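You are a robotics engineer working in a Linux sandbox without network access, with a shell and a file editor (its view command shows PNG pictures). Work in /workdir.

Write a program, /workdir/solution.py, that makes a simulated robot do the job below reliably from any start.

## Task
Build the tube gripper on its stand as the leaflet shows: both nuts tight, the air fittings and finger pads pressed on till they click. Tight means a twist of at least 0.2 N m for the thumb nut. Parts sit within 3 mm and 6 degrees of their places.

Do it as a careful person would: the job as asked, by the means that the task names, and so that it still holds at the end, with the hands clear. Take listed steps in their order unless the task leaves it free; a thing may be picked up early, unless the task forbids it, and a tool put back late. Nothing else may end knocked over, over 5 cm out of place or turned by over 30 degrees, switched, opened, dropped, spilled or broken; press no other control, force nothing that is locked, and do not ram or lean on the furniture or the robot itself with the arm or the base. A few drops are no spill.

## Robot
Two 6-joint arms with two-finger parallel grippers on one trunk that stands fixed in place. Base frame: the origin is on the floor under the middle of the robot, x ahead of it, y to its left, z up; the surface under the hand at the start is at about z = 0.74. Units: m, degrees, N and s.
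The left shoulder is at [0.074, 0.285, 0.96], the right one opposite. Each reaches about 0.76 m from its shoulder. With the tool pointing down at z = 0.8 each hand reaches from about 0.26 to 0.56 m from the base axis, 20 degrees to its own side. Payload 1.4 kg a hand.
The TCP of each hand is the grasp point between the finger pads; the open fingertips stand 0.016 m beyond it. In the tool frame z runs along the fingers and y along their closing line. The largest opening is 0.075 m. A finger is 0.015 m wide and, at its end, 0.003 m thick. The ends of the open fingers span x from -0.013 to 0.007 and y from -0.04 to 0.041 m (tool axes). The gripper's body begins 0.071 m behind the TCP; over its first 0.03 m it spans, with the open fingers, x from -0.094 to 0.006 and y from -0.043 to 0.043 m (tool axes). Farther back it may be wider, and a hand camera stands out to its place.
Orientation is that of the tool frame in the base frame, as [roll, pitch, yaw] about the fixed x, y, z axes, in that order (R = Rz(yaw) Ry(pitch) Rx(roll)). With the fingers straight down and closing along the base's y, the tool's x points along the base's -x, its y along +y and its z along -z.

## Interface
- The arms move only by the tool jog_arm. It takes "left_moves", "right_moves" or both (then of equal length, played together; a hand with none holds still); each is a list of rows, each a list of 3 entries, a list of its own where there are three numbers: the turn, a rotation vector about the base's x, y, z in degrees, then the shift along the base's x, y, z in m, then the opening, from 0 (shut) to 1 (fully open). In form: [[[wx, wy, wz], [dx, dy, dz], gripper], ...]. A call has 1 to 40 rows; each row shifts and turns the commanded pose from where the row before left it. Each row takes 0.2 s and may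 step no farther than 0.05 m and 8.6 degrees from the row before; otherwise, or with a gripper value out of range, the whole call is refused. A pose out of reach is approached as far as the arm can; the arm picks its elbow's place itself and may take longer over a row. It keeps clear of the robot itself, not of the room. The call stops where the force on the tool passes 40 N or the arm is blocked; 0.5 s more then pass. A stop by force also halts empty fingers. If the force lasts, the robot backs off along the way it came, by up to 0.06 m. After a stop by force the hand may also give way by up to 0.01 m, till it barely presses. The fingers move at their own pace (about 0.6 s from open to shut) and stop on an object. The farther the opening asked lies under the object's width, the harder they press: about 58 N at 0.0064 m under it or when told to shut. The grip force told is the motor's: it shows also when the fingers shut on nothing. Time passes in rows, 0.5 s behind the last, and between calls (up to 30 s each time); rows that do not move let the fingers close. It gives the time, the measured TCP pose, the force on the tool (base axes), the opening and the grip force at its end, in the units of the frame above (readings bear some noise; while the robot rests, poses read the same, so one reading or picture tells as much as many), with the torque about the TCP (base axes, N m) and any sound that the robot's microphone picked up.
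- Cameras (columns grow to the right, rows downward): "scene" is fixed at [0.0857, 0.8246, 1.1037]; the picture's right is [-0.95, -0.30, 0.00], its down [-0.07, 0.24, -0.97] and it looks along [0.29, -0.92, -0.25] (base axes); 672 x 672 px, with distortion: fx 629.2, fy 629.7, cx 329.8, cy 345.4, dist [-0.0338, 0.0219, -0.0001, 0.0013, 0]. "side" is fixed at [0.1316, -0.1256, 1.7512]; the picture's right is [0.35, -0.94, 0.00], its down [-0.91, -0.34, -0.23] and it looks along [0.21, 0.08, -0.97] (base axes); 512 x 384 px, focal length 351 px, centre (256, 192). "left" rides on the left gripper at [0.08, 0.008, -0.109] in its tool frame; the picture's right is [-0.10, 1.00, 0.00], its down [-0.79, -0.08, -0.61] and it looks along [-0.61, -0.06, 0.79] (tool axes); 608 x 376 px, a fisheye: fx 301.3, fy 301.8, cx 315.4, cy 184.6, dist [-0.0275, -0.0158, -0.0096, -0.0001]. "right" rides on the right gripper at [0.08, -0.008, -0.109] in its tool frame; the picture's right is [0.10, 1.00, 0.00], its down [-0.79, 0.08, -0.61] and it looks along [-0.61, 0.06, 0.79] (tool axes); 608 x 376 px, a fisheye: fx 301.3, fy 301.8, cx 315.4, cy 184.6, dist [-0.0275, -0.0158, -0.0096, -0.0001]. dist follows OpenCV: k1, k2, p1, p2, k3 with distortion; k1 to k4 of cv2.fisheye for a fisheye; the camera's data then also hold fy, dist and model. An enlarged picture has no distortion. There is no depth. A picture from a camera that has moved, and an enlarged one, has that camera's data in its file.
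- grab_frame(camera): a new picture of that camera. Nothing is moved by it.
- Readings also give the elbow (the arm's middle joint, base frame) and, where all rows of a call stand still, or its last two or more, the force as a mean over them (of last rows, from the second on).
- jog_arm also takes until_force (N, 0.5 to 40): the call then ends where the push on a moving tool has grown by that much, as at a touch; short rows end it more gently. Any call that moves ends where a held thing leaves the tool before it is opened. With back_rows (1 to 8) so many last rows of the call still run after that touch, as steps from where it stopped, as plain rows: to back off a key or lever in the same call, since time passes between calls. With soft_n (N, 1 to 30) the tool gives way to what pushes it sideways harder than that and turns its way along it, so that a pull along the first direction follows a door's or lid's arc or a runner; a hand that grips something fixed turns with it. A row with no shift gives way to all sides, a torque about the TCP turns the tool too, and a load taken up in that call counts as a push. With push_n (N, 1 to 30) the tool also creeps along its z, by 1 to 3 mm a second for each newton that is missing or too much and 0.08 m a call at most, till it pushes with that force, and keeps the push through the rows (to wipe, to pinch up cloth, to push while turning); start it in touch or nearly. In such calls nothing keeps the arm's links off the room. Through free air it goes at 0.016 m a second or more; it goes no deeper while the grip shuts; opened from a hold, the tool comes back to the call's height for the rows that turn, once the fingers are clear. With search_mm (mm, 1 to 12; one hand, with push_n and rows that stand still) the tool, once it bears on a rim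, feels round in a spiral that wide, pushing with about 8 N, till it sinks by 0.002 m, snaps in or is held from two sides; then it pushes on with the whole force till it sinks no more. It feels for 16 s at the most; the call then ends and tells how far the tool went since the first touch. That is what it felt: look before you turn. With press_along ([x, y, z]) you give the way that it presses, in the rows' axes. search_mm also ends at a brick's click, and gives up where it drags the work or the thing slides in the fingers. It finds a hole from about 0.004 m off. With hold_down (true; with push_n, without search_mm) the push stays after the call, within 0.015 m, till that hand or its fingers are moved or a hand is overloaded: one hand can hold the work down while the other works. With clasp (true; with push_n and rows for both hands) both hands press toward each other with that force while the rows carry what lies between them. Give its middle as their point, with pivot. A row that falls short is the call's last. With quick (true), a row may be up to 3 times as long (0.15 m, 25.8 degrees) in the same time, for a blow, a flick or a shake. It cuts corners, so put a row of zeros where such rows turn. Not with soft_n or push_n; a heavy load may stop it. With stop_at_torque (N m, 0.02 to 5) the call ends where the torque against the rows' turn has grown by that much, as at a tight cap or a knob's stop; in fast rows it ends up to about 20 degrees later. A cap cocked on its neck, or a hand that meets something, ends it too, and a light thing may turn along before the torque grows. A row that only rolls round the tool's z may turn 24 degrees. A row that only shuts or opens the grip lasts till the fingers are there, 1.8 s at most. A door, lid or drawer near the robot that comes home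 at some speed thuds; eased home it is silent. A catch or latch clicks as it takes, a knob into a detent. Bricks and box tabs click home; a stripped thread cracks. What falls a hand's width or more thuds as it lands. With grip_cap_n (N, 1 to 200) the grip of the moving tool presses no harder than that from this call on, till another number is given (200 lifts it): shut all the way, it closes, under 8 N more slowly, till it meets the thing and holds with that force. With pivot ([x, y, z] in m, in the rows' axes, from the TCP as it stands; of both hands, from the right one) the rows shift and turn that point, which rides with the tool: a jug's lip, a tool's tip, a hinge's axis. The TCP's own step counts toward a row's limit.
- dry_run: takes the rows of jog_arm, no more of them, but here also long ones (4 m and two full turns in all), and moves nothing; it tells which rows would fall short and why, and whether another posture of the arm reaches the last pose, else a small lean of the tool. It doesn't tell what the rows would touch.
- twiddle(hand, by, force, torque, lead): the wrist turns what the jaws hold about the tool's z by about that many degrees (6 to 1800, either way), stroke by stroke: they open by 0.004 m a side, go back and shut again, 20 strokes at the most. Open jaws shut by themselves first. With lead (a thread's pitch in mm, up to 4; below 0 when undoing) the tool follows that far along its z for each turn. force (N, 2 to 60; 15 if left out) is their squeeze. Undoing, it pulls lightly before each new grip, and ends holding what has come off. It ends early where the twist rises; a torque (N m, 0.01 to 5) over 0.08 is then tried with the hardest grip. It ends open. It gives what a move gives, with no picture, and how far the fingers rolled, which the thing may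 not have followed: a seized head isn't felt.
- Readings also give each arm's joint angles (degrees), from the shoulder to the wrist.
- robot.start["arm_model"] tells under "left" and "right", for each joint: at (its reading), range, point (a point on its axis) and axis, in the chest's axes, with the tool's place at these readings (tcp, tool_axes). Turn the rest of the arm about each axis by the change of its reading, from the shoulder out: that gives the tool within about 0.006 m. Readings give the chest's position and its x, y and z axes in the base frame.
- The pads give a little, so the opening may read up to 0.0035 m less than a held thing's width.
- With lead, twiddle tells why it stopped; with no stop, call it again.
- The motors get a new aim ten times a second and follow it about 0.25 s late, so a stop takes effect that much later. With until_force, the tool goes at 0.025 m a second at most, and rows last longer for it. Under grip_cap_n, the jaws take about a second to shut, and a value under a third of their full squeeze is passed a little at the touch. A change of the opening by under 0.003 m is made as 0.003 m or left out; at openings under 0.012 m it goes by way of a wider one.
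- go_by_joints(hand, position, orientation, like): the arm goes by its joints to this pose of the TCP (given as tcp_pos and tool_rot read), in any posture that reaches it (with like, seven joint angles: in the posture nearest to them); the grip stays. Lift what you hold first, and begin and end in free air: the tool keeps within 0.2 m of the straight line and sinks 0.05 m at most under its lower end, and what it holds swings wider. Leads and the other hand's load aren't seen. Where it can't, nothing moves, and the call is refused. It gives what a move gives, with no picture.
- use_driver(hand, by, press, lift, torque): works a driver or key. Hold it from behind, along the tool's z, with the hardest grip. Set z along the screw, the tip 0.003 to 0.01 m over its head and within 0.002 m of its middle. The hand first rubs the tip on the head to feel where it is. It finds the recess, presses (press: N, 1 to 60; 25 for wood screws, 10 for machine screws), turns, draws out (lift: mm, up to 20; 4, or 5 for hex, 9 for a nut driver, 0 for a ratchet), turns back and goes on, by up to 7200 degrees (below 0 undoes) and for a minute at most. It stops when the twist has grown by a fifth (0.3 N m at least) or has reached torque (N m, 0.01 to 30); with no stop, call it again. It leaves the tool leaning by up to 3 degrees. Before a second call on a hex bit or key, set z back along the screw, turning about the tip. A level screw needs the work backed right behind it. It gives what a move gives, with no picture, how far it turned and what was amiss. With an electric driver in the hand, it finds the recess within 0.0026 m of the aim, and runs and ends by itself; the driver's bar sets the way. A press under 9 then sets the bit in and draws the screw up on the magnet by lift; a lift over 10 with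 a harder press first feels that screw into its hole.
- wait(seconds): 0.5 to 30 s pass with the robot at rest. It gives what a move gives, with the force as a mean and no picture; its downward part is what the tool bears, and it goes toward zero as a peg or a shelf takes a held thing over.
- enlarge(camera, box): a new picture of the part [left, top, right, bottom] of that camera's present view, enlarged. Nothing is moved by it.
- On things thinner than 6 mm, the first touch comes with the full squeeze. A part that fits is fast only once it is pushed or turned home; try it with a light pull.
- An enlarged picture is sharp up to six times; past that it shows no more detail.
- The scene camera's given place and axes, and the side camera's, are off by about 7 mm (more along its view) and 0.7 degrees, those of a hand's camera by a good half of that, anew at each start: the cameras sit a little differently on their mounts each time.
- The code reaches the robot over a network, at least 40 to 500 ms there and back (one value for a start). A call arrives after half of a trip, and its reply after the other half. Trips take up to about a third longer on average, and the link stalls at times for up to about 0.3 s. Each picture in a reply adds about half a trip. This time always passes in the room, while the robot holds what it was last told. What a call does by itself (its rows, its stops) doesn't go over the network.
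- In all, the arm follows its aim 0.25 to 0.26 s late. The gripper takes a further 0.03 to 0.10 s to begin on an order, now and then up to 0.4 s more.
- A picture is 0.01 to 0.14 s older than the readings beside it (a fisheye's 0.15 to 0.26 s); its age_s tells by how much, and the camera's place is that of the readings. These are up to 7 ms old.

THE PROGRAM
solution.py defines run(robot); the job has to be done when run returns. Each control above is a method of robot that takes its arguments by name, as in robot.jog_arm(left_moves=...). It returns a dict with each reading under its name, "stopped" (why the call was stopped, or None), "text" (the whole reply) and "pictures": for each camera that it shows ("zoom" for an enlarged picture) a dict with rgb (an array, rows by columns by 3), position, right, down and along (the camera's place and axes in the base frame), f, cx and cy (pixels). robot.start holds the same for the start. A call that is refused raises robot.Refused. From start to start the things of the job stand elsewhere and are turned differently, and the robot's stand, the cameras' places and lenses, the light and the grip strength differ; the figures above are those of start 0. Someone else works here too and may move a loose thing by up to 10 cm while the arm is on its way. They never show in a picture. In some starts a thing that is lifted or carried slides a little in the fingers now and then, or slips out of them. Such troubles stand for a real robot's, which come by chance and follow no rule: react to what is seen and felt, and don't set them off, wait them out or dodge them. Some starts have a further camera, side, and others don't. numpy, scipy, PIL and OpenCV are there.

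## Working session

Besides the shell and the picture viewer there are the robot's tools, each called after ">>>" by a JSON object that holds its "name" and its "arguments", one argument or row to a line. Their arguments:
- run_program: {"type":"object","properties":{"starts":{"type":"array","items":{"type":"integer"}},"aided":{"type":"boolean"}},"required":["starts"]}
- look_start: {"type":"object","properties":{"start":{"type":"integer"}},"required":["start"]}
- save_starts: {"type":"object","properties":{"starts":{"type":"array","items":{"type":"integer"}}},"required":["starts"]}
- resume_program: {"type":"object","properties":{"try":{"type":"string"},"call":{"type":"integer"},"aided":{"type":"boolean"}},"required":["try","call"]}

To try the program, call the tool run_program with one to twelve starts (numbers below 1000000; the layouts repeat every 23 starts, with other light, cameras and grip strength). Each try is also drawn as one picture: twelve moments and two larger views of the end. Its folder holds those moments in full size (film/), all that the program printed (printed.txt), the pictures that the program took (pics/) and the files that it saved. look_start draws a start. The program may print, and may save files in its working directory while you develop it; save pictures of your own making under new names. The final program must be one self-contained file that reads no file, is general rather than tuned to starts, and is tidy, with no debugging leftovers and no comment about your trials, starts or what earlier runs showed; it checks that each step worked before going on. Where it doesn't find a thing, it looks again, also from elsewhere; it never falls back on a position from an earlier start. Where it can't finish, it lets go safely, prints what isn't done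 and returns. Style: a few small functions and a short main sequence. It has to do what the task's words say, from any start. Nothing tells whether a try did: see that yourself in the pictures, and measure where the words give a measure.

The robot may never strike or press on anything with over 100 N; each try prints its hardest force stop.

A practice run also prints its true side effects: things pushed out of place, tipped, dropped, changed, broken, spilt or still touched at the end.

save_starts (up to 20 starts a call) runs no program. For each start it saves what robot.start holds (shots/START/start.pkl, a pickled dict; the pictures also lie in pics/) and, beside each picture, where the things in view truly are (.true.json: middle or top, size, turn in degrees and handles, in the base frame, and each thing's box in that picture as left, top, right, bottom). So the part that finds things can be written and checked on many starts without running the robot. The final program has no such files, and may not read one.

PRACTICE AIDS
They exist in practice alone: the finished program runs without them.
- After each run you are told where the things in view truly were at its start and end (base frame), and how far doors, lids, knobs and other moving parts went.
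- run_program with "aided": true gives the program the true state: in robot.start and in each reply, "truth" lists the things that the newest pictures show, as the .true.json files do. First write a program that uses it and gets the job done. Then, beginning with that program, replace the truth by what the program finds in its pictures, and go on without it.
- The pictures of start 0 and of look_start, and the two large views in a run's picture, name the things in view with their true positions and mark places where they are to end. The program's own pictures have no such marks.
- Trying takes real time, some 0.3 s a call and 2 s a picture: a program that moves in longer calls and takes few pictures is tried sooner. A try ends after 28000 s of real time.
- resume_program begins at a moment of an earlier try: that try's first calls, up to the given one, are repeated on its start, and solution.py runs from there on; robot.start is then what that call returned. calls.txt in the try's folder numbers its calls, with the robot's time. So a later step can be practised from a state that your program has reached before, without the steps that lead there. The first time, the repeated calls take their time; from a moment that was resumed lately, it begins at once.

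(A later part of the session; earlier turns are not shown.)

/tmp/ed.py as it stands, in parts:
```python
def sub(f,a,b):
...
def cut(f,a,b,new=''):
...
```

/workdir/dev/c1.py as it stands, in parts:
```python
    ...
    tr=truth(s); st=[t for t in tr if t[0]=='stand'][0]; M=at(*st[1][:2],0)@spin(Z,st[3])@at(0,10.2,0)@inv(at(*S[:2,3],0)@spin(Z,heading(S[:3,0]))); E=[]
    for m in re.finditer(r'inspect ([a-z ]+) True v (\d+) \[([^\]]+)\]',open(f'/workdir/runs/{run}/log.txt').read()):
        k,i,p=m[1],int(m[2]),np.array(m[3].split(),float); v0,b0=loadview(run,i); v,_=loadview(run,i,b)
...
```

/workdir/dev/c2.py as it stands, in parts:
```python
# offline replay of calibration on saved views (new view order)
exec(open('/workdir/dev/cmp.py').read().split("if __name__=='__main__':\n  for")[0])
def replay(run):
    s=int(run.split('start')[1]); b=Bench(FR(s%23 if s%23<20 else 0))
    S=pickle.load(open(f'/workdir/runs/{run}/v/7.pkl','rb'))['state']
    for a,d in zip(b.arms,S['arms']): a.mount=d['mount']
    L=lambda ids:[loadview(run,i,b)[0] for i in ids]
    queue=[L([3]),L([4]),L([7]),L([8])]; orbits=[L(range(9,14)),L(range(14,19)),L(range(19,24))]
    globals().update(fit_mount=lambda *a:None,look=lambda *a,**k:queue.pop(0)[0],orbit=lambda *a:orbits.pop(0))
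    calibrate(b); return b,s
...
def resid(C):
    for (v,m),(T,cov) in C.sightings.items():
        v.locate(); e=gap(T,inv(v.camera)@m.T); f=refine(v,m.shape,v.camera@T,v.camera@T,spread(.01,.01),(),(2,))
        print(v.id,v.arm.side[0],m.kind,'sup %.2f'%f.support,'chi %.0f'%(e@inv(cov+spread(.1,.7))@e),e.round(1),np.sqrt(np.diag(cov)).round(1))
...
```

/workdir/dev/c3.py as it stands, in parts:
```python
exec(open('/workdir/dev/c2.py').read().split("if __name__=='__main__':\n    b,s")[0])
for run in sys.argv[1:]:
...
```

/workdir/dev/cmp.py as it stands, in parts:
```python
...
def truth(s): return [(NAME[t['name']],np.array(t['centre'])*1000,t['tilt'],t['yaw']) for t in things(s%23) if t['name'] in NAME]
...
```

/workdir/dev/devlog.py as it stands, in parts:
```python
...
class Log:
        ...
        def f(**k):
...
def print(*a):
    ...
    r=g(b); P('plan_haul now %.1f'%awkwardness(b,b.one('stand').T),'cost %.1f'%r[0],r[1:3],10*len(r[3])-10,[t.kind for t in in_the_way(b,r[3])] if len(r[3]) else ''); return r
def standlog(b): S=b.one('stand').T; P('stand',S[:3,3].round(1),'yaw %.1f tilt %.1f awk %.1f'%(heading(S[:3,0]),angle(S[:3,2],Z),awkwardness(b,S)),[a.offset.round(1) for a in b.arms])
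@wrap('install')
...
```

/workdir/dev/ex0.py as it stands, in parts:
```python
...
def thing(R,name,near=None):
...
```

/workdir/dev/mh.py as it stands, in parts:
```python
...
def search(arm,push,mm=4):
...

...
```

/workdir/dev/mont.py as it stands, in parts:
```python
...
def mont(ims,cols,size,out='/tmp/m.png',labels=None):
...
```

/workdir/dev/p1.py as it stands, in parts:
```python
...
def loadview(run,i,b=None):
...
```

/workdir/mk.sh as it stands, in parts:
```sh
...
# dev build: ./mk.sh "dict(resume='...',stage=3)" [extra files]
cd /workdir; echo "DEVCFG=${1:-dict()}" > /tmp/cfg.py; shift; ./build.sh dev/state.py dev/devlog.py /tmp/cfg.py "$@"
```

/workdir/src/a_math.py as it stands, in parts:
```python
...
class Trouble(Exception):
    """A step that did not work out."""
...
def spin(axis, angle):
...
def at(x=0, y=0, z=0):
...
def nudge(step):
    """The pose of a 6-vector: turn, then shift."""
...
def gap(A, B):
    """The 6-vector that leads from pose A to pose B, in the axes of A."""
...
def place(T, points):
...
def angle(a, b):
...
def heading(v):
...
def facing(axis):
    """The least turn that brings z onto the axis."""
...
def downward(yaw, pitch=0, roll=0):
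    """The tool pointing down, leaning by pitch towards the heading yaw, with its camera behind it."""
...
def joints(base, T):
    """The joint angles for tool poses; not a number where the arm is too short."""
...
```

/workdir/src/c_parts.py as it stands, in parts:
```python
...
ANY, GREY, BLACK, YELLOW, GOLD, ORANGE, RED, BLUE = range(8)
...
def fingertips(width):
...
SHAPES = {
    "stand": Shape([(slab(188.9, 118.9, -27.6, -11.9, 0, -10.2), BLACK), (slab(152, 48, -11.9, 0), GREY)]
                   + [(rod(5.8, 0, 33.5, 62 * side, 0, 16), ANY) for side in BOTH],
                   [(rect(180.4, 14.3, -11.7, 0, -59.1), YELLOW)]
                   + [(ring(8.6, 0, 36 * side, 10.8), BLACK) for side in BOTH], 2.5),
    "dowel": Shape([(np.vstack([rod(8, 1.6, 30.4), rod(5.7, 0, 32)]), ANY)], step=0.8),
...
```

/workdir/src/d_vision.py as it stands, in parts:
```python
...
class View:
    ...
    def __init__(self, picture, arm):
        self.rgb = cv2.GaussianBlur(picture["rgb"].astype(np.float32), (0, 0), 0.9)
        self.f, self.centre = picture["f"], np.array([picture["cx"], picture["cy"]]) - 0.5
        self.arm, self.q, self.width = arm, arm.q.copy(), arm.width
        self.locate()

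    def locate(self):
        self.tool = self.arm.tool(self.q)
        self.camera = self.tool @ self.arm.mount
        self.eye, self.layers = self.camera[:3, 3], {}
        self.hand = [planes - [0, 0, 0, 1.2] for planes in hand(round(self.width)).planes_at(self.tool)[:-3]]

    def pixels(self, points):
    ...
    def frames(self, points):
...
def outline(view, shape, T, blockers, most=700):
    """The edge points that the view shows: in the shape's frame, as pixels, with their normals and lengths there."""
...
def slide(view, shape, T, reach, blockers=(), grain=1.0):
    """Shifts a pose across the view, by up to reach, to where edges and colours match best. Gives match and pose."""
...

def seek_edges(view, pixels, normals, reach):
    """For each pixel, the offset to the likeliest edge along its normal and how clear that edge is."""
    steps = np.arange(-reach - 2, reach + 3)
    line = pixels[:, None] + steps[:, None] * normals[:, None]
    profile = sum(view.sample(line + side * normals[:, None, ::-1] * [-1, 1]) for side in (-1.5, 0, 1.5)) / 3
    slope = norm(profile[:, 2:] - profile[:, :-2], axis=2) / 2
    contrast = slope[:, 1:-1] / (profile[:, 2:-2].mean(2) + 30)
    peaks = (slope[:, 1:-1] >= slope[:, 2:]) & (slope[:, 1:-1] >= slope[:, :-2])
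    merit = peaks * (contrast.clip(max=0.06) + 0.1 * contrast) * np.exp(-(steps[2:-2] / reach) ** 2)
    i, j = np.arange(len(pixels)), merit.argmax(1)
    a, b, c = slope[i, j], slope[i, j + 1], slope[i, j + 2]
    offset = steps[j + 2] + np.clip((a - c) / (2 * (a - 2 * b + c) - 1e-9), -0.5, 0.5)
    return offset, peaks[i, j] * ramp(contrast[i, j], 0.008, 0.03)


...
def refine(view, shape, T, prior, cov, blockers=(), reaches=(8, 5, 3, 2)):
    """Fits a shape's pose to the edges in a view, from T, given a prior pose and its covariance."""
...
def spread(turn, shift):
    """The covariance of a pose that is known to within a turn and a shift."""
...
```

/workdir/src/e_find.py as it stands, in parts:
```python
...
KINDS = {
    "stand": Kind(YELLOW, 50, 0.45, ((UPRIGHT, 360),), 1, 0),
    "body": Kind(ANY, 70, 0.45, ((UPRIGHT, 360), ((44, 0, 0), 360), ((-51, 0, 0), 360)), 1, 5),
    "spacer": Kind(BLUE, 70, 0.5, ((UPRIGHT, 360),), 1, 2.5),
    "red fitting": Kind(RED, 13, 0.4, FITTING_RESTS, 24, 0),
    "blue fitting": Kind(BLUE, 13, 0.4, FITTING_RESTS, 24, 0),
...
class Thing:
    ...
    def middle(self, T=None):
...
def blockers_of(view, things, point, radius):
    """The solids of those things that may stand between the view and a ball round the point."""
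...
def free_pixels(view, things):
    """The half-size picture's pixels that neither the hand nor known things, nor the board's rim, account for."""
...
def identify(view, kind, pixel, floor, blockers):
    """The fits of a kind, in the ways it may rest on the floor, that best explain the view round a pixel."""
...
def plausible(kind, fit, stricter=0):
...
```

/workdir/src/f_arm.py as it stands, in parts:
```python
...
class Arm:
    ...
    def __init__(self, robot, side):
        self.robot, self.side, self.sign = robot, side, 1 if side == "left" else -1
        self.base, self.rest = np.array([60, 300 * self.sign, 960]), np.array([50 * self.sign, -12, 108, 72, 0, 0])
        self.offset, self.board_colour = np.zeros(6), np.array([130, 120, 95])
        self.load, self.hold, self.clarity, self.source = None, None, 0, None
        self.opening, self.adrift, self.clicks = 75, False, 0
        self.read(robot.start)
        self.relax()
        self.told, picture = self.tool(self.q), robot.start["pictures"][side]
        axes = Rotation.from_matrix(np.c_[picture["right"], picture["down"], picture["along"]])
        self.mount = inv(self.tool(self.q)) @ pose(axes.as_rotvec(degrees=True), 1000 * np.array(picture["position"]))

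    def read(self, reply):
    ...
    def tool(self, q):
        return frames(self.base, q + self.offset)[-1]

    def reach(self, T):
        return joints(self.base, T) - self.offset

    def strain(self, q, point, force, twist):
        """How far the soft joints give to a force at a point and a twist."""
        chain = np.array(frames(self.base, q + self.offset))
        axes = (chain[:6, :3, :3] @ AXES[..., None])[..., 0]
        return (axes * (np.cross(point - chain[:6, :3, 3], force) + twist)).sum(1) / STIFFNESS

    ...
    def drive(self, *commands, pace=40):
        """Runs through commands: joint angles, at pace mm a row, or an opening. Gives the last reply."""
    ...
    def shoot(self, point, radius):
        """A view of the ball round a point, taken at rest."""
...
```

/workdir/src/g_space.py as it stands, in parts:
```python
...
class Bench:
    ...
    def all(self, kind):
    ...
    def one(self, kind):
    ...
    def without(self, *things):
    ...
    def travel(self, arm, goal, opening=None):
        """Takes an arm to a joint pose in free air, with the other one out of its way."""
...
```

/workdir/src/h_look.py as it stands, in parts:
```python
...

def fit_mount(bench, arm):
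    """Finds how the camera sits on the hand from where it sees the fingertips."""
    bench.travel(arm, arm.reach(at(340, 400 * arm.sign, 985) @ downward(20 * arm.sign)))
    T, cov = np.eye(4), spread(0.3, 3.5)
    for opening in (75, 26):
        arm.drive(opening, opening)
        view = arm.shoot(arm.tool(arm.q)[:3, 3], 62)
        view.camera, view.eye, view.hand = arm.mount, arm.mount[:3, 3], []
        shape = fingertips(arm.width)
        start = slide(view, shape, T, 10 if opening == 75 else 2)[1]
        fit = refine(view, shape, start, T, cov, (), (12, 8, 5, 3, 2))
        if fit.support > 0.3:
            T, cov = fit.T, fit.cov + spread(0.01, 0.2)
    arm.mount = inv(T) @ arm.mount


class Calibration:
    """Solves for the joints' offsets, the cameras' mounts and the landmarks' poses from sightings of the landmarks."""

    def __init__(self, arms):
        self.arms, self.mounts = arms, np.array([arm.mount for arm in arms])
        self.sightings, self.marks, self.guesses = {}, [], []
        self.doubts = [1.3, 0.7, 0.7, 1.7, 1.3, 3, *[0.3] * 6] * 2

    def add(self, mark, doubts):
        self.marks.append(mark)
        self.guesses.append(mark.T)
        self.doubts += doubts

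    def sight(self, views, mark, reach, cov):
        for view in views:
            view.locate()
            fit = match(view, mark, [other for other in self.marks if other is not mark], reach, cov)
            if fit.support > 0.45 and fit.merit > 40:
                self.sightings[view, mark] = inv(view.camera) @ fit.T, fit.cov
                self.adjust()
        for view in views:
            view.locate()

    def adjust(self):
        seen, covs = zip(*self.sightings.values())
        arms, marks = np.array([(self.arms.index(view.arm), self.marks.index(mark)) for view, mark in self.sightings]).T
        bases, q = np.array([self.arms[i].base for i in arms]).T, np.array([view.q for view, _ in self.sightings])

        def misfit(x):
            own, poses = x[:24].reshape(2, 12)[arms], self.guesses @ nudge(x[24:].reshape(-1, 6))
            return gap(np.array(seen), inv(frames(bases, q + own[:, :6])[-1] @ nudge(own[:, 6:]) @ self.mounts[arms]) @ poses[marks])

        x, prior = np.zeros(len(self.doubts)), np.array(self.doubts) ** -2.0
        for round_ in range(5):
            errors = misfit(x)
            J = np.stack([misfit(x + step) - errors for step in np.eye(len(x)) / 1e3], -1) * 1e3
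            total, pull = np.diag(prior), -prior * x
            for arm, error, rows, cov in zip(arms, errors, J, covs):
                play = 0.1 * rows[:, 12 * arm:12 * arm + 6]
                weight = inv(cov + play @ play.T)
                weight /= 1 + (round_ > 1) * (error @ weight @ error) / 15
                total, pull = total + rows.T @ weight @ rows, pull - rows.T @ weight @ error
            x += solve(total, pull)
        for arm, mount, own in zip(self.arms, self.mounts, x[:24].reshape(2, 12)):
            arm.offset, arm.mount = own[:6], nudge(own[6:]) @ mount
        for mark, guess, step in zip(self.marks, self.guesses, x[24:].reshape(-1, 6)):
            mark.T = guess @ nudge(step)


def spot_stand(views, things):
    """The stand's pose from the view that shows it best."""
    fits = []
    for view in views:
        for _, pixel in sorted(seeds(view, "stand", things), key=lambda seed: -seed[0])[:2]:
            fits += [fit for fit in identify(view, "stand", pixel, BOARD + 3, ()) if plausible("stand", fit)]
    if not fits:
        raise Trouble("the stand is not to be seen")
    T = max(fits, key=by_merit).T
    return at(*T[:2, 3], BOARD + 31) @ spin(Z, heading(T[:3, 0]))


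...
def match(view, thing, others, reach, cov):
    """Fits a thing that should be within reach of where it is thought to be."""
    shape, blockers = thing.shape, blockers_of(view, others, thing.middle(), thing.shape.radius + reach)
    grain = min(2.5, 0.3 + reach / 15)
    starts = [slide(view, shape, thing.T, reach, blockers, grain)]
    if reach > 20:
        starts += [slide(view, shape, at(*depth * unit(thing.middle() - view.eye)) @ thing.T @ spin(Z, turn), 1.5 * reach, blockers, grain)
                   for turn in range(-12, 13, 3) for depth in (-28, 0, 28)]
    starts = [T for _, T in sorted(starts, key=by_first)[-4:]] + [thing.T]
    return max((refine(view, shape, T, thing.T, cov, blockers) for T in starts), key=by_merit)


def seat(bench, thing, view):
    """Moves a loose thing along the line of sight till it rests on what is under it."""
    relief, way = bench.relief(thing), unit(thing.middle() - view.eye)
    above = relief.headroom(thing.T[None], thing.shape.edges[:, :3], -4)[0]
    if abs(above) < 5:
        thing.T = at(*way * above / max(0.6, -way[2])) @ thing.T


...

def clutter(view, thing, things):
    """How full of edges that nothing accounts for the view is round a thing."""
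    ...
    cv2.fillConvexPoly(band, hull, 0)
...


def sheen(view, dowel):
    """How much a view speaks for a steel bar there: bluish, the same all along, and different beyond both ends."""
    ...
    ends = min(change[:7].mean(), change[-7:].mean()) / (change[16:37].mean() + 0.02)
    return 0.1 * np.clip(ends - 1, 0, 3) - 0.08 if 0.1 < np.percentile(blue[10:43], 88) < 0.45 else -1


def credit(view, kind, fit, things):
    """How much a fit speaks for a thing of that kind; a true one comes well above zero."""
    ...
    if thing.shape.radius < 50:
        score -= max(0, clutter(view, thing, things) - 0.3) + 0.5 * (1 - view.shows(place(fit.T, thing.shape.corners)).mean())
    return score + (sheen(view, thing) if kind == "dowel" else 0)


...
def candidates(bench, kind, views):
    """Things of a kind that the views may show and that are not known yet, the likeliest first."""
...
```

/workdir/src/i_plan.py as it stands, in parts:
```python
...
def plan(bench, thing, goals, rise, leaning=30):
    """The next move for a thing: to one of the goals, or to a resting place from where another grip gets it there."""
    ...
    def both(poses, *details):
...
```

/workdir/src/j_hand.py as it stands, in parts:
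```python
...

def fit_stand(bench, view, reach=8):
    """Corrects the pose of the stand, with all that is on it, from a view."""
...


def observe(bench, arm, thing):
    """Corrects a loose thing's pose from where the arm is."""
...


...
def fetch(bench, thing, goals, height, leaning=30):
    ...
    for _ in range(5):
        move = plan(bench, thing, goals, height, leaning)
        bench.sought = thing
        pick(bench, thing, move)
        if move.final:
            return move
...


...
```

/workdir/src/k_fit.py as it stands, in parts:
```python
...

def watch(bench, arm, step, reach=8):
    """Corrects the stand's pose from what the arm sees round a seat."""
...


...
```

View /tmp/m.png

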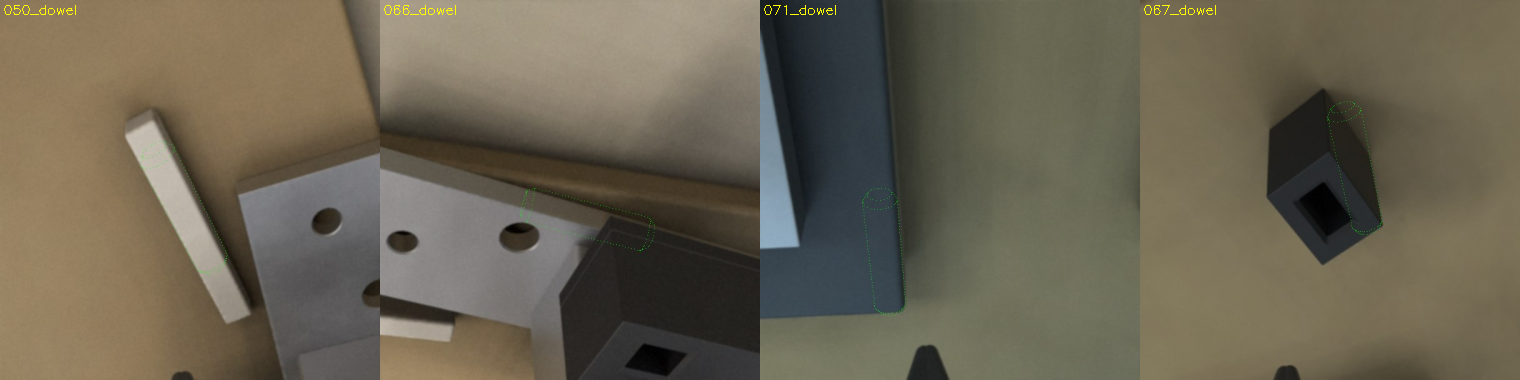

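```bash
cd /workdir && python - <<'EOF'
exec(open('/workdir/dev/ed.py').read())
# 3-D search
sub('src/d_vision.py','def seek_edges(','''def search(view, shape, T, reach, blockers=()):
    """The three shifts of a pose, by up to reach in any direction, at which its edges match best."""
    points, _, normals, lengths = outline(view, shape, T, blockers, 200)
    if len(points) < 12:
        return []
    points = place(T, points)
    scale = int(2 ** np.clip(round(np.log2(view.zoom(points.mean(0)) * reach / 8)), 0, 4))
    shifts = np.mgrid[-6:7, -6:7, -6:7:1.5].reshape(3, -1).T @ facing(points.mean(0) - view.eye)[:3, :3].T * reach / 6
    maps, found = view.maps(scale), []
    u, v = ((view.pixels(points + shifts[:, None]) + 0.5) // scale + 40).clip(0, np.array(maps.shape[:0:-1]) - 1).astype(int).T
    total = lengths @ maps[8 + np.round(heading(normals) / 22.5).astype(int)[:, None] % 8, v, u]
    for _ in range(3):
        found.append(at(*shifts[total.argmax()]) @ T)
        total[norm(shifts - shifts[total.argmax()], axis=1) < reach / 2.5] = 0
    return found


def seek_edges(''')
cut('src/h_look.py','    grain = min(2.5, 0.3 + reach / 15)','\n\ndef seat(','''    starts = [thing.T, slide(view, shape, thing.T, reach, blockers, min(2.5, 0.3 + reach / 15))[1]]
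    for turn in (range(-12, 13, 4) if reach > 20 else [0]) if shape.radius > 50 else ():
        starts += search(view, shape, thing.T @ spin(Z, turn), 1.3 * reach, blockers)[:1 if turn else 3]
    return max((refine(view, shape, T, thing.T, cov, blockers) for T in starts), key=by_merit)
''')
# calibration: footing and lens
sub('src/f_arm.py','self.offset, self.board_colour = np.zeros(6), np.array([130, 120, 95])','self.offset, self.footing, self.lens, self.board_colour = np.zeros(6), np.eye(4), 1, np.array([130, 120, 95])')
sub('src/f_arm.py','return frames(self.base, q + self.offset)[-1]','return self.footing @ frames(self.base, q + self.offset)[-1]')
sub('src/f_arm.py','return joints(self.base, T) - self.offset','return joints(self.base, inv(self.footing) @ T) - self.offset')
sub('src/f_arm.py','chain = np.array(frames(self.base, q + self.offset))','chain = self.footing @ np.array(frames(self.base, q + self.offset))')
sub('src/d_vision.py','self.f, self.centre = picture["f"],','self.stated_f, self.centre = picture["f"],')
sub('src/d_vision.py','        self.tool = self.arm.tool(self.q)\n','        self.tool, self.f = self.arm.tool(self.q), self.stated_f * self.arm.lens\n')
cut('src/h_look.py','class Calibration:','def spot_stand','''class Calibration:
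    """Solves for the errors of arms and cameras, and for the landmarks' poses, from sightings of the landmarks.

    An arm's unknowns are its joints' offsets, its camera's mount, its footing and its lens's focal length (per cent).
    """

    def __init__(self, arms):
        self.arms, self.mounts = arms, np.array([arm.mount for arm in arms])
        self.sightings, self.marks, self.guesses = {}, [], []
        self.doubts = [1.3, 0.7, 0.7, 1.9, 1.3, 3, *[0.3] * 6, 0.5, 0.5, 0.01, 3, 3, 3, 0.8] * 2

    def add(self, mark, doubts):
        self.marks.append(mark)
        self.guesses.append(mark.T)
        self.doubts += doubts

    def sight(self, views, mark, reach, cov):
        for view in views:
            view.locate()
            fit = match(view, mark, [other for other in self.marks if other is not mark], reach, cov)
            if fit.support > 0.45 and fit.merit > 40:
                seen, depth = inv(view.camera) @ fit.T, view.f / view.zoom(mark.middle(fit.T))
                self.sightings[view, mark] = seen, fit.cov, view.arm.lens, depth if mark.kind == "stand" else 300
                self.adjust()
        for view in views:
            view.locate()

    def corrections(self, x):
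        """For both arms: the joints' offsets, the mounts, the footings and the lenses."""
        own, bases = x[:38].reshape(2, 19), at(*np.array([arm.base for arm in self.arms]).T)
        mounts = nudge(own[:, 6:12]) @ self.mounts @ at(z=-1.35 * own[:, 18])
        return own[:, :6], mounts, bases @ nudge(own[:, 12:18]) @ inv(bases), 1 + own[:, 18] / 100

    def adjust(self):
        seen, covs, used, depths = map(np.array, zip(*self.sightings.values()))
        arms, marks = np.array([(self.arms.index(view.arm), self.marks.index(mark)) for view, mark in self.sightings]).T
        bases, q = np.array([self.arms[i].base for i in arms]).T, np.array([view.q for view, _ in self.sightings])

        def misfit(x):
            offset, mount, footing, lens = (both[arms] for both in self.corrections(x))
            cameras = footing @ frames(bases, q + offset)[-1] @ mount @ at(z=depths * (lens / used - 1))
            return gap(seen, inv(cameras) @ (self.guesses @ nudge(x[38:].reshape(-1, 6)))[marks])

        x, prior = np.zeros(len(self.doubts)), np.array(self.doubts) ** -2.0
        for round_ in range(5):
            errors = misfit(x)
            J = np.stack([misfit(x + step) - errors for step in np.eye(len(x)) / 1e3], -1) * 1e3
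            total, pull = np.diag(prior), -prior * x
            for arm, error, rows, cov in zip(arms, errors, J, covs):
                play = 0.1 * rows[:, 19 * arm:19 * arm + 6]
                weight = inv(cov + play @ play.T)
                weight /= 1 + (round_ > 1) * (error @ weight @ error) / 15
                total, pull = total + rows.T @ weight @ rows, pull - rows.T @ weight @ error
            x += solve(total, pull)
        for arm, *own in zip(self.arms, *self.corrections(x)):
            arm.offset, arm.mount, arm.footing, arm.lens = own
        for mark, guess, step in zip(self.marks, self.guesses, x[38:].reshape(-1, 6)):
            mark.T = guess @ nudge(step)


''')
# dowel credit
sub('src/h_look.py','return 0.1 * np.clip(ends - 1, 0, 3) - 0.08 if 0.1 < np.percentile(blue[10:43], 88) < 0.45 else -1','''steel = 0.1 < np.percentile(blue[10:43], 88) < 0.45
    return np.clip(0.2 * (ends - 2.2), -0.4 * (abs(axis[2]) < 0.7), 0.2) - (not steel)''')
cut('src/h_look.py','def clutter(','def sheen','''def confusion(view, thing, things):
    """How much of a thing lies over what is known or out of sight, and how full of strange edges the view is round it."""
    hull = cv2.convexHull(np.int32(view.pixels(place(thing.T, thing.shape.corners)) / 2))
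    zoom, vacant = view.zoom(thing.middle()) / 2, free_pixels(view, things)
    inner = cv2.fillConvexPoly(np.zeros_like(vacant), hull, 1)
    band = cv2.dilate(inner, np.ones((int(18 * zoom) | 1,) * 2)) - cv2.dilate(inner, np.ones((int(5 * zoom) | 1,) * 2))
    edges = view.maps(2)[8:, 40:-40, 40:-40].max(0) * vacant / 255
    clear = (inner * cv2.erode(vacant, np.ones((int(4 * zoom) | 1,) * 2))).sum() / max(inner.sum(), cv2.contourArea(hull), 1)
    return 1 - clear, (edges * band).sum() / (band.sum() + 1)


''')
cut('src/h_look.py','        score -= max(0, clutter(','    return score +','''        overlap, clutter = confusion(view, thing, things)
        score -= max(0, overlap - 0.15) * (0.9 if KINDS[kind].colour in (ANY, BLACK) else 0.3) + max(0, clutter - 0.3)
''')
sub('src/j_hand.py','''        move = plan(bench, thing, goals, height, leaning)
        bench.sought = thing
''','''        bench.sought = thing
        move = plan(bench, thing, goals, height, leaning)
''')
cut('src/j_hand.py','def fit_stand','def observe','''def fit_stand(bench, view, reach=9):
    """Corrects the pose of the stand, with all that is on it, from a view."""
    stand, fits = bench.one("stand"), []
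    for reach, turn in ((reach, 1), (14, 1.5), (30, 4)):
        fits.append(match(view, stand, bench.without(stand), reach, spread([0.5, 0.5, turn], [1 + reach / 3, 1 + reach / 3, 2.5])))
        if fits[-1].support > 0.62:
            break
    if not plausible("stand", max(fits, key=by_merit)):
        raise Trouble("the stand is not where it was")
    stand.T = max(fits, key=by_merit).T


''')
sub('src/k_fit.py','def watch(bench, arm, step, reach=8)','def watch(bench, arm, step, reach=9)')
sub('dev/devlog.py',"[a.offset.round(1) for a in b.arms])","[(a.offset.round(1).tolist(),round(float(a.lens),3)) for a in b.arms])")
sub('dev/c2.py','(T,cov) in','(T,cov,*_) in')
EOF
cat > /tmp/a.py <<'EOF'
exec(open('/workdir/dev/c2.py').read().split("if __name__=='__main__':\n    b,s")[0])
for run in sys.argv[1:]:
    t0=time.time(); b,s=replay(run); S0=b.one('stand').T; st=[t for t in truth(s) if t[0]=='stand'][0]
    print(run,'%.0fs'%(time.time()-t0),'err',(S0[:3,3]-(at(*st[1])@spin(Z,st[3])@at(0,10.2))[:3,3]).round(),[(a.offset.round(1),round(a.lens,3)) for a in b.arms],len(CAL[0].sightings))
    out=[]
    for m in list(re.finditer(r'fit stand v (\d+) sup ([\d.]+)',open(f'/workdir/runs/{run}/log.txt').read()))[:9]:
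        v,_=loadview(run,int(m[1]),b); b.one('stand').T=S0; fit_stand(b,v); T=b.one('stand').T; f=refine(v,SHAPES['stand'],T,T,spread(.01,.01),(),(2,))
        out.append(f'{m[2]}>{f.support:.2f}:{norm(gap(S0,T)[3:]):.1f}')
    print('   ',*out)
EOF
(python /tmp/a.py 034_start8 034_start0 034_start14 & python /tmp/a.py 034_start10 034_start12; wait) | sed 's/array//g;s/np.float64//g'
```

```text
034_start10 38s err [10. -9.  0.] [(([-0.7,  0.2,  0.6, -3.6,  1.5,  1.1]), (0.994)), (([-1.8,  0.4,  0.3,  0.9, -1.2,  1. ]), (0.99))] 33
    0.90>0.89:2.2 0.83>0.82:1.7 0.80>0.79:1.1 0.80>0.79:0.8 0.75>0.76:0.3 0.87>0.86:1.4 0.80>0.80:0.7 0.75>0.76:0.6 0.88>0.86:1.1
034_start12 32s err [  4. -10.  -0.] [(([-0.6, -0.1,  0.5, -1.6,  1.5, -5.8]), (0.998)), (([-0.5,  0.4,  0.5,  0.4,  1.5,  0.5]), (0.985))] 33
    0.82>0.88:2.8 0.87>0.86:2.8 0.79>0.78:2.2 0.85>0.84:1.5 0.80>0.79:1.7 0.79>0.79:1.0 0.85>0.85:1.5 0.80>0.80:1.6 0.69>0.68:1.5
034_start8 37s err [-12.  19.   0.] [(([ 3.6,  0.6,  0.3,  5.3,  1.6, -0.4]), (1.035)), (([ 2.4,  0.3,  0.6, -2.5,  0.6,  3.1]), (0.993))] 33
    0.39>0.65:10.0 0.53>0.62:9.6 0.59>0.61:8.5 0.59>0.63:10.0 0.80>0.71:6.2 0.90>0.84:5.4 0.60>0.65:6.8 0.59>0.75:6.1 0.62>0.84:5.1
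034_start0 31s err [-8. -3.  0.] [(([-0.2,  0.4,  0.9,  0.4,  0.9,  0.4]), (0.995)), (([ 0.3,  0.2,  1. ,  1.1,  1.4, -1. ]), (0.989))] 32
    0.86>0.85:0.6 0.87>0.85:0.6 0.79>0.79:1.9 0.72>0.71:0.5 0.84>0.83:0.7 0.73>0.75:0.8 0.76>0.75:1.8 0.83>0.81:2.0 0.86>0.85:2.6
034_start14 29s err [-13.  -7.  -0.] [(([-0.7, -0.1,  0.9,  1.6,  0.9, -1.3]), (0.996)), (([-1. ,  0.7,  0.4,  4.8,  0.3,  2.7]), (0.994))] 33
    0.83>0.83:1.6 0.81>0.80:1.6 0.75>0.80:2.1 0.74>0.75:1.8 0.80>0.80:2.5 0.89>0.90:3.7 0.89>0.88:1.1 0.76>0.77:0.9 0.85>0.84:1.6
```

```bash
cd /workdir && cat > /tmp/a.py <<'EOF'
exec(open('/workdir/dev/cmp.py').read().split("if __name__=='__main__':\n  for")[0])
from mont import mont
ims=[]
for run in ('034_start8','034_start0','034_start10','034_start12','034_start14','028_start9','028_start4','028_start17'):
  for ids in ((1,2),(5,6)):
    T,cov=np.eye(4),spread(.3,3.5); out=[]
    for i in ids:
        view,b=loadview(run,i); arm=view.arm
        view.camera, view.eye, view.hand = arm.mount, arm.mount[:3, 3], []; shape=fingertips(arm.width)
        start=slide(view,shape,T,10 if i==ids[0] else 2)[1]; fit=refine(view,shape,start,T,cov,(),(12,8,5,3,2)); T,cov=fit.T,fit.cov+spread(.01,.2); out.append('%.2f %s'%(fit.support,gap(np.eye(4),T).round(1)))
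        if run=='034_start8':
            im=view.raw.copy()
            for x,y in outline(view,shape,T,())[1].round().astype(int): im[y,x]=(0,255,0)
            ims.append(im)
    print(run,ids,*out)
mont(ims,2,680)
EOF
rm -f /tmp/m.png; python /tmp/a.py
```

```text
034_start8 (1, 2) 0.51 [-0.2  0.2  0.3  2.  -0.   1.1] 0.38 [-0.3  0.2  0.2  2.1 -1.7  0.9]
034_start8 (5, 6) 0.87 [-0.1 -0.  -0.1 -1.8  2.5  3.6] 0.87 [-0.1 -0.  -0.1 -1.9  2.5  3.6]
034_start0 (1, 2) 0.84 [-0.  -0.2 -0.2  0.6  3.8 -3.3] 0.83 [-0.  -0.2 -0.2  0.6  3.7 -3.4]
034_start0 (5, 6) 0.85 [-0.2 -0.1 -0.  -1.   4.1 -6.4] 0.86 [-0.2 -0.1 -0.1 -1.1  4.  -6.4]
034_start10 (1, 2) 0.90 [ 0.  -0.2 -0.1  1.6  2.6 -2. ] 0.81 [-0.  -0.2 -0.1  1.5  2.6 -2. ]
034_start10 (5, 6) 0.89 [ 0.2 -0.2 -0.1  0.4 -1.8 -0.2] 0.89 [ 0.2 -0.2 -0.1  0.3 -1.8 -0.2]
034_start12 (1, 2) 0.90 [ 0.3 -0.2  0.1  3.2 -3.9 -3.5] 0.84 [ 0.4 -0.1  0.2  3.1 -3.9 -3.6]
034_start12 (5, 6) 0.88 [-0.1 -0.4 -0.3 -5.2  0.4  1.8] 0.88 [-0.1 -0.4 -0.3 -5.2  0.3  1.8]
034_start14 (1, 2) 0.86 [ 0.1 -0.1  0.1 -0.3  2.1 -4.4] 0.86 [ 0.1 -0.1  0.1 -0.2  2.1 -4.5]
034_start14 (5, 6) 0.88 [-0.3 -0.  -0.1 -5.4  0.9  4.4] 0.85 [-0.3 -0.  -0.2 -5.4  0.8  4.3]
028_start9 (1, 2) 0.84 [-0.   0.   0.2 -0.  -3.5 -0.4] 0.84 [ 0.   0.   0.3  0.1 -3.4 -0.4]
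028_start9 (5, 6) 0.84 [ 0.1 -0.  -0.5 -2.6  2.   1. ] 0.86 [ 0.1 -0.  -0.5 -2.6  2.   0.9]
028_start4 (1, 2) 0.83 [-0.1 -0.  -0.2  1.4  3.3  2.8] 0.82 [-0.1 -0.  -0.2  1.3  3.3  2.8]
028_start4 (5, 6) 0.85 [ 0.3  0.   0.1 -3.5 -4.7  0.7] 0.83 [ 0.3  0.1  0.1 -3.6 -4.7  0.6]
028_start17 (1, 2) 0.52 [ 0.2  0.1  0.2 -4.9  0.2 -2.1] 0.39 [ 0.1  0.1  0.1 -4.8 -1.3 -2.3]
028_start17 (5, 6) 0.89 [-0.1 -0.1 -0.  -0.3 -1.6 -0.6] 0.87 [-0.1 -0.1 -0.  -0.2 -1.6 -0.7]
```

View /tmp/m.png

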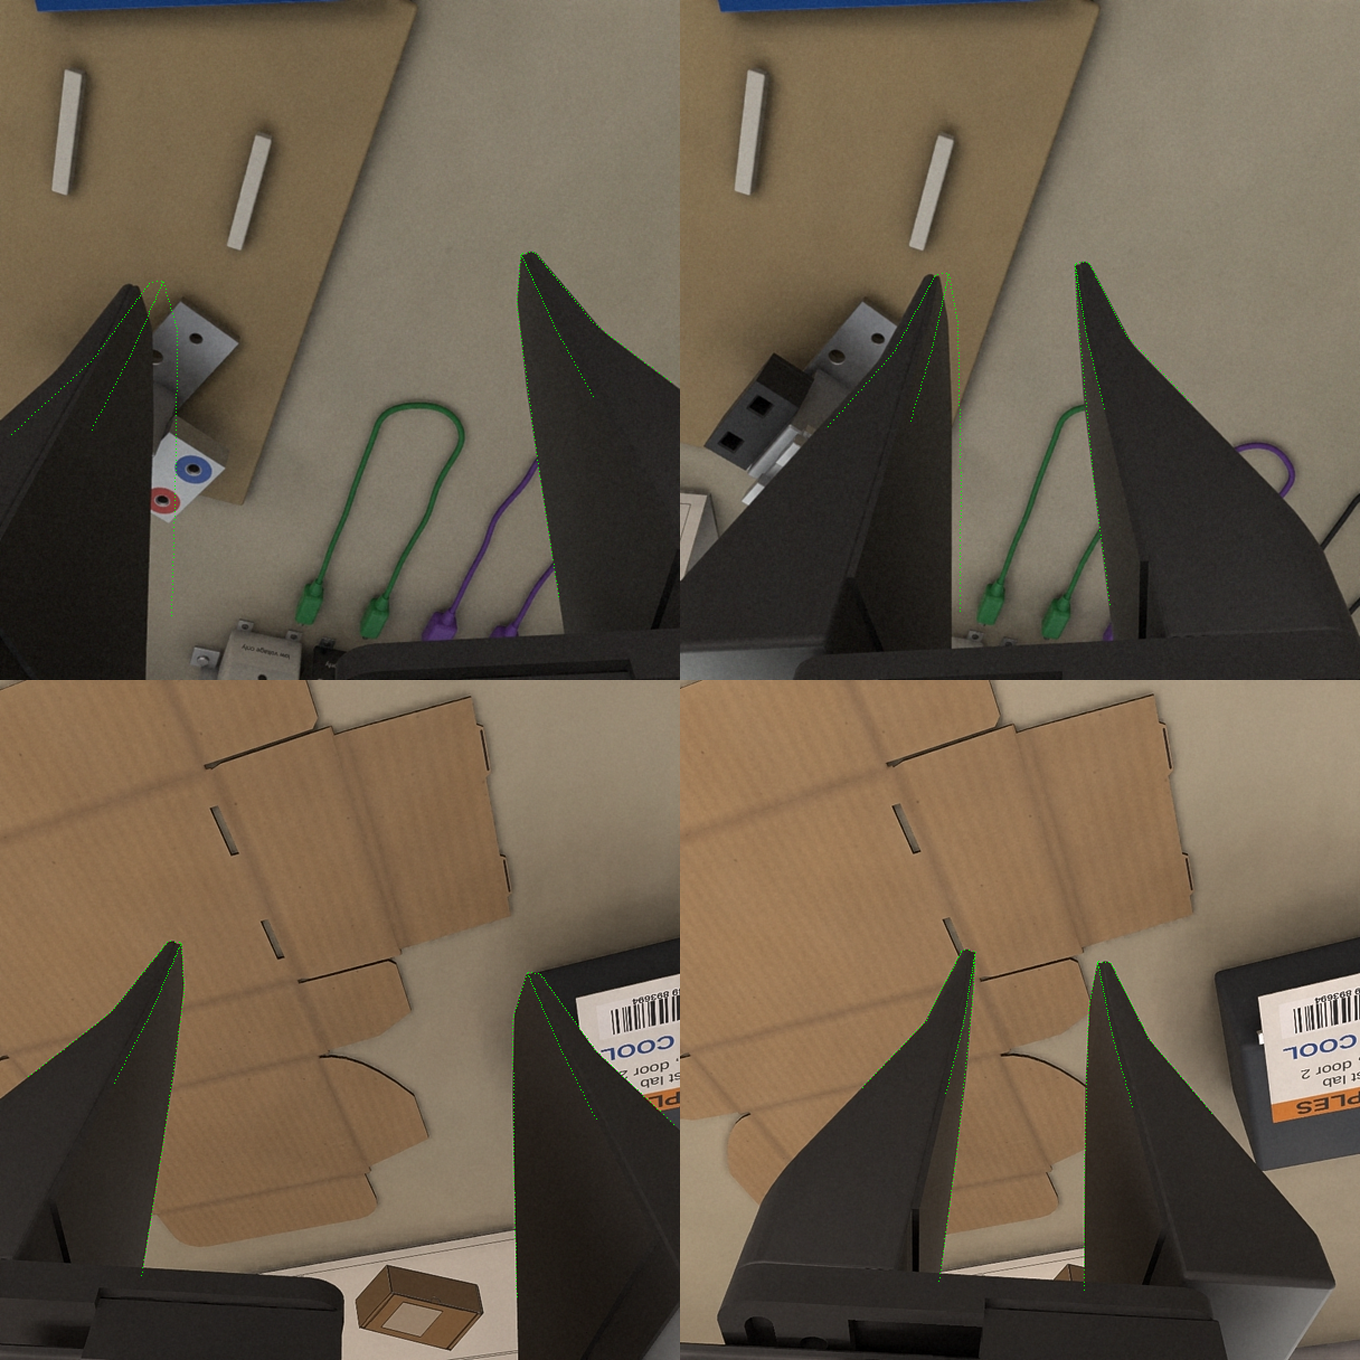

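```bash
cd /workdir && python - <<'EOF'
exec(open('/workdir/dev/ed.py').read())
sub('src/f_arm.py','self.offset, self.footing, self.lens, self.board_colour = np.zeros(6), np.eye(4), 1, np.array([130, 120, 95])','self.offset, self.footing, self.board_colour = np.zeros(6), np.eye(4), np.array([130, 120, 95])')
sub('src/d_vision.py','self.stated_f, self.centre = picture["f"],','self.f, self.centre = picture["f"],')
sub('src/d_vision.py','        self.tool, self.f = self.arm.tool(self.q), self.stated_f * self.arm.lens\n','        self.tool = self.arm.tool(self.q)\n')
f='src/h_look.py'
cut(f,'    """Solves for the errors of arms','    def __init__','''    """Solves for each arm's joint offsets, camera mount and footing, and for the landmarks' poses, from sightings."""

''')
sub(f,'3, 3, 3, 0.8] * 2','3, 3, 3] * 2')
cut(f,'                seen, depth = inv','                self.adjust()','                self.sightings[view, mark] = inv(view.camera) @ fit.T, fit.cov\n')
cut(f,'        """For both arms: the joints','        arms, marks =','''        """For both arms: the joints' offsets, the mounts and the footings."""
        own, bases = x[:36].reshape(2, 18), at(*np.array([arm.base for arm in self.arms]).T)
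        return own[:, :6], nudge(own[:, 6:12]) @ self.mounts, bases @ nudge(own[:, 12:]) @ inv(bases)

    def adjust(self):
        seen, covs = map(np.array, zip(*self.sightings.values()))
''')
cut(f,'            offset, mount, footing, lens =','        x, prior','''            offset, mount, footing = (both[arms] for both in self.corrections(x))
            poses = self.guesses @ nudge(x[36:].reshape(-1, 6))
            return gap(seen, inv(footing @ frames(bases, q + offset)[-1] @ mount) @ poses[marks])

''')
sub(f,'19 * arm:19 * arm + 6','18 * arm:18 * arm + 6')
sub(f,'arm.offset, arm.mount, arm.footing, arm.lens = own','arm.offset, arm.mount, arm.footing = own')
sub(f,'x[38:].reshape(-1, 6)):','x[36:].reshape(-1, 6)):')
cut(f,'def fit_mount','class Calibration','''def fit_mount(bench, arm):
    """Finds how the camera sits on the hand from where it sees the fingertips."""
    for yaw in (20, -30, 70):
        bench.travel(arm, arm.reach(at(340, 400 * arm.sign, 985) @ downward(yaw * arm.sign)), 75)
        arm.drive(75)
        view = arm.shoot(arm.tool(arm.q)[:3, 3], 62)
        view.camera, view.eye, view.hand, shape = arm.mount, arm.mount[:3, 3], [], fingertips(arm.width)
        fit = max((refine(view, shape, T, np.eye(4), spread(0.3, 4.5), (), (12, 8, 5, 3, 2))
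                   for reach in (8, 16) for T in search(view, shape, np.eye(4), reach)), key=by_merit)
        if fit.support > 0.68:
            arm.mount = inv(fit.T) @ arm.mount
            return
    raise Trouble(f"the {arm.side} camera does not make out its fingers")


''')
sub('dev/devlog.py',"[(a.offset.round(1).tolist(),round(float(a.lens),3)) for a in b.arms])","[a.offset.round(1).tolist() for a in b.arms])")
sub('dev/c2.py',"""    for a,d in zip(b.arms,S['arms']): a.mount=d['mount']
""","""    for a,i in zip(b.arms,(1,5)):
        v=loadview(run,i)[0]; a.mount=v.arm.mount; a.width=v.width; a.drive=b.travel=lambda *x:0; a.shoot=lambda *x:v; _fm(b,a)
""")
sub('dev/c2.py',"def replay","_fm=fit_mount\ndef replay")
EOF
sed -i 's/\[(a.offset.round(1),round(a.lens,3)) for a in b.arms\]/[a.offset.round(1) for a in b.arms]/' /tmp/a.py; cat > /tmp/a.py <<'EOF'
exec(open('/workdir/dev/c2.py').read().split("if __name__=='__main__':\n    b,s")[0])
for run in sys.argv[1:]:
    t0=time.time(); b,s=replay(run); S0=b.one('stand').T; st=[t for t in truth(s) if t[0]=='stand'][0]
    print(run,'%.0fs'%(time.time()-t0),'err',(S0[:3,3]-(at(*st[1])@spin(Z,st[3])@at(0,10.2))[:3,3]).round(),[a.offset.round(1) for a in b.arms],len(CAL[0].sightings))
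    out=[]
    for m in list(re.finditer(r'fit stand v (\d+) sup ([\d.]+)',open(f'/workdir/runs/{run}/log.txt').read()))[:9]:
        v,_=loadview(run,int(m[1]),b); b.one('stand').T=S0; fit_stand(b,v); T=b.one('stand').T; f=refine(v,SHAPES['stand'],T,T,spread(.01,.01),(),(2,))
        out.append(f'{m[2]}>{f.support:.2f}:{norm(gap(S0,T)[3:]):.1f}')
    print('   ',*out)
EOF
(python /tmp/a.py 034_start8 & python /tmp/a.py 034_start12; wait) | sed 's/array//g;s/np.float64//g'
cat > /tmp/b.py <<'EOF'
exec(open('/workdir/dev/cmp.py').read().split("if __name__=='__main__':\n  for")[0])
for run in sys.argv[1:]:
    s=int(run.split('start')[1]); txt=open(f'/workdir/runs/{run}/log.txt').read(); first=int(re.search(r'inspect dowel \w+ v (\d+)',txt)[1])
    b=loadview(run,first)[1]; b.things=b.without(*b.all('dowel')); views=[loadview(run,i,b)[0] for i in range(24,32)]; t0=time.time()
    tr=[t[1] for t in truth(s) if t[0]=='dowel']
    print(run,[('T' if min(norm(t.middle()-c) for c in tr)<28 else 'f')+'%.0f'%(angle(t.T[:3,2],Z)/90) for t in candidates(b,'dowel',views)],'%.0fs'%(time.time()-t0))
    out=[]
    for m in re.finditer(r'inspect dowel (\w+) v (\d+) \[([^\]]+)\]',txt):
        v,b=loadview(run,int(m[2])); p=np.array(m[3].split(),float); fs=identify(v,'dowel',v.pixels(p[None])[0],750 if p[2]>749 else 740,blockers_of(v,b.things,p,40))
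        out.append(('T' if min(norm(p-c) for c in tr)<28 else 'f')+'%.2f'%max([credit(v,'dowel',f,b.things) for f in fs[:4]],default=-9))
    print('    ',*out)
EOF
(python /tmp/b.py 034_start0 034_start8 034_start14 & python /tmp/b.py 034_start10 034_start12; wait)
```

```text
034_start8 29s err [-11.  17.  -0.] [([ 3.2,  0.3,  1. ,  4.7,  1.4, -0.9]), ([ 2.3,  0.3,  0.4, -2.3,  0.5,  3.2])] 33
    0.39>0.77:2.2 0.53>0.71:1.8 0.59>0.71:1.8 0.59>0.73:2.3 0.80>0.79:1.6 0.90>0.90:1.1 0.60>0.80:2.0 0.59>0.82:2.3 0.62>0.89:1.3
034_start12 30s err [ 4. -9. -0.] [([-0.5, -0.2,  0.5, -1.6,  1.5, -5.9]), ([-0.5,  0.3,  0.7,  0.2,  1.5,  0.2])] 33
    0.82>0.88:2.8 0.87>0.86:2.9 0.79>0.78:2.1 0.85>0.84:1.5 0.80>0.79:1.7 0.79>0.79:0.8 0.85>0.85:1.5 0.80>0.80:1.6 0.69>0.68:1.6
034_start10 ['T0', 'T0', 'f0', 'f1', 'f1', 'f1', 'f1', 'f1'] 3s
     f-0.05 f-0.96 f-0.51 T0.37 f-1.10 f-0.22 f-0.22 f-0.16 f-0.38 f-0.83 f-0.47 f-0.54
034_start12 ['T0', 'T0', 'T0', 'f1', 'T0', 'f0', 'f1', 'f1', 'f1', 'f1'] 3s
     f-0.14 f-1.25 T0.35 f-0.74 T0.35 f-0.29
034_start0 ['f1', 'T0', 'f1', 'f1', 'f1', 'f0', 'f1'] 3s
     f-1.34 f-0.46 T-0.18 f-1.17 f-0.05
034_start8 ['f1', 'f0', 'T0', 'f1', 'f0', 'f1', 'f1', 'f0', 'f1', 'f0', 'f0', 'f1'] 3s
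     f0.38 f-0.31 f-1.85 f0.40 f-0.21 f-0.73 f-0.41 f0.07 f-0.26 f-1.08 f-0.66 f0.16 f-0.65 f-0.67
034_start14 ['T0', 'T0', 'T0', 'f1', 'f1', 'T0', 'f1', 'f1', 'f1'] 3s
     f-0.60 f-0.37 T0.37 f-0.17 f-0.41 f-1.44 f-0.29 f-1.37 f-0.31 f-0.29 f-0.06 f-0.86 f-1.36 f-0.09 T0.33 f-1.49 f-0.37 f-0.71 f-1.17 f-0.18 f-0.74 f-0.39
```

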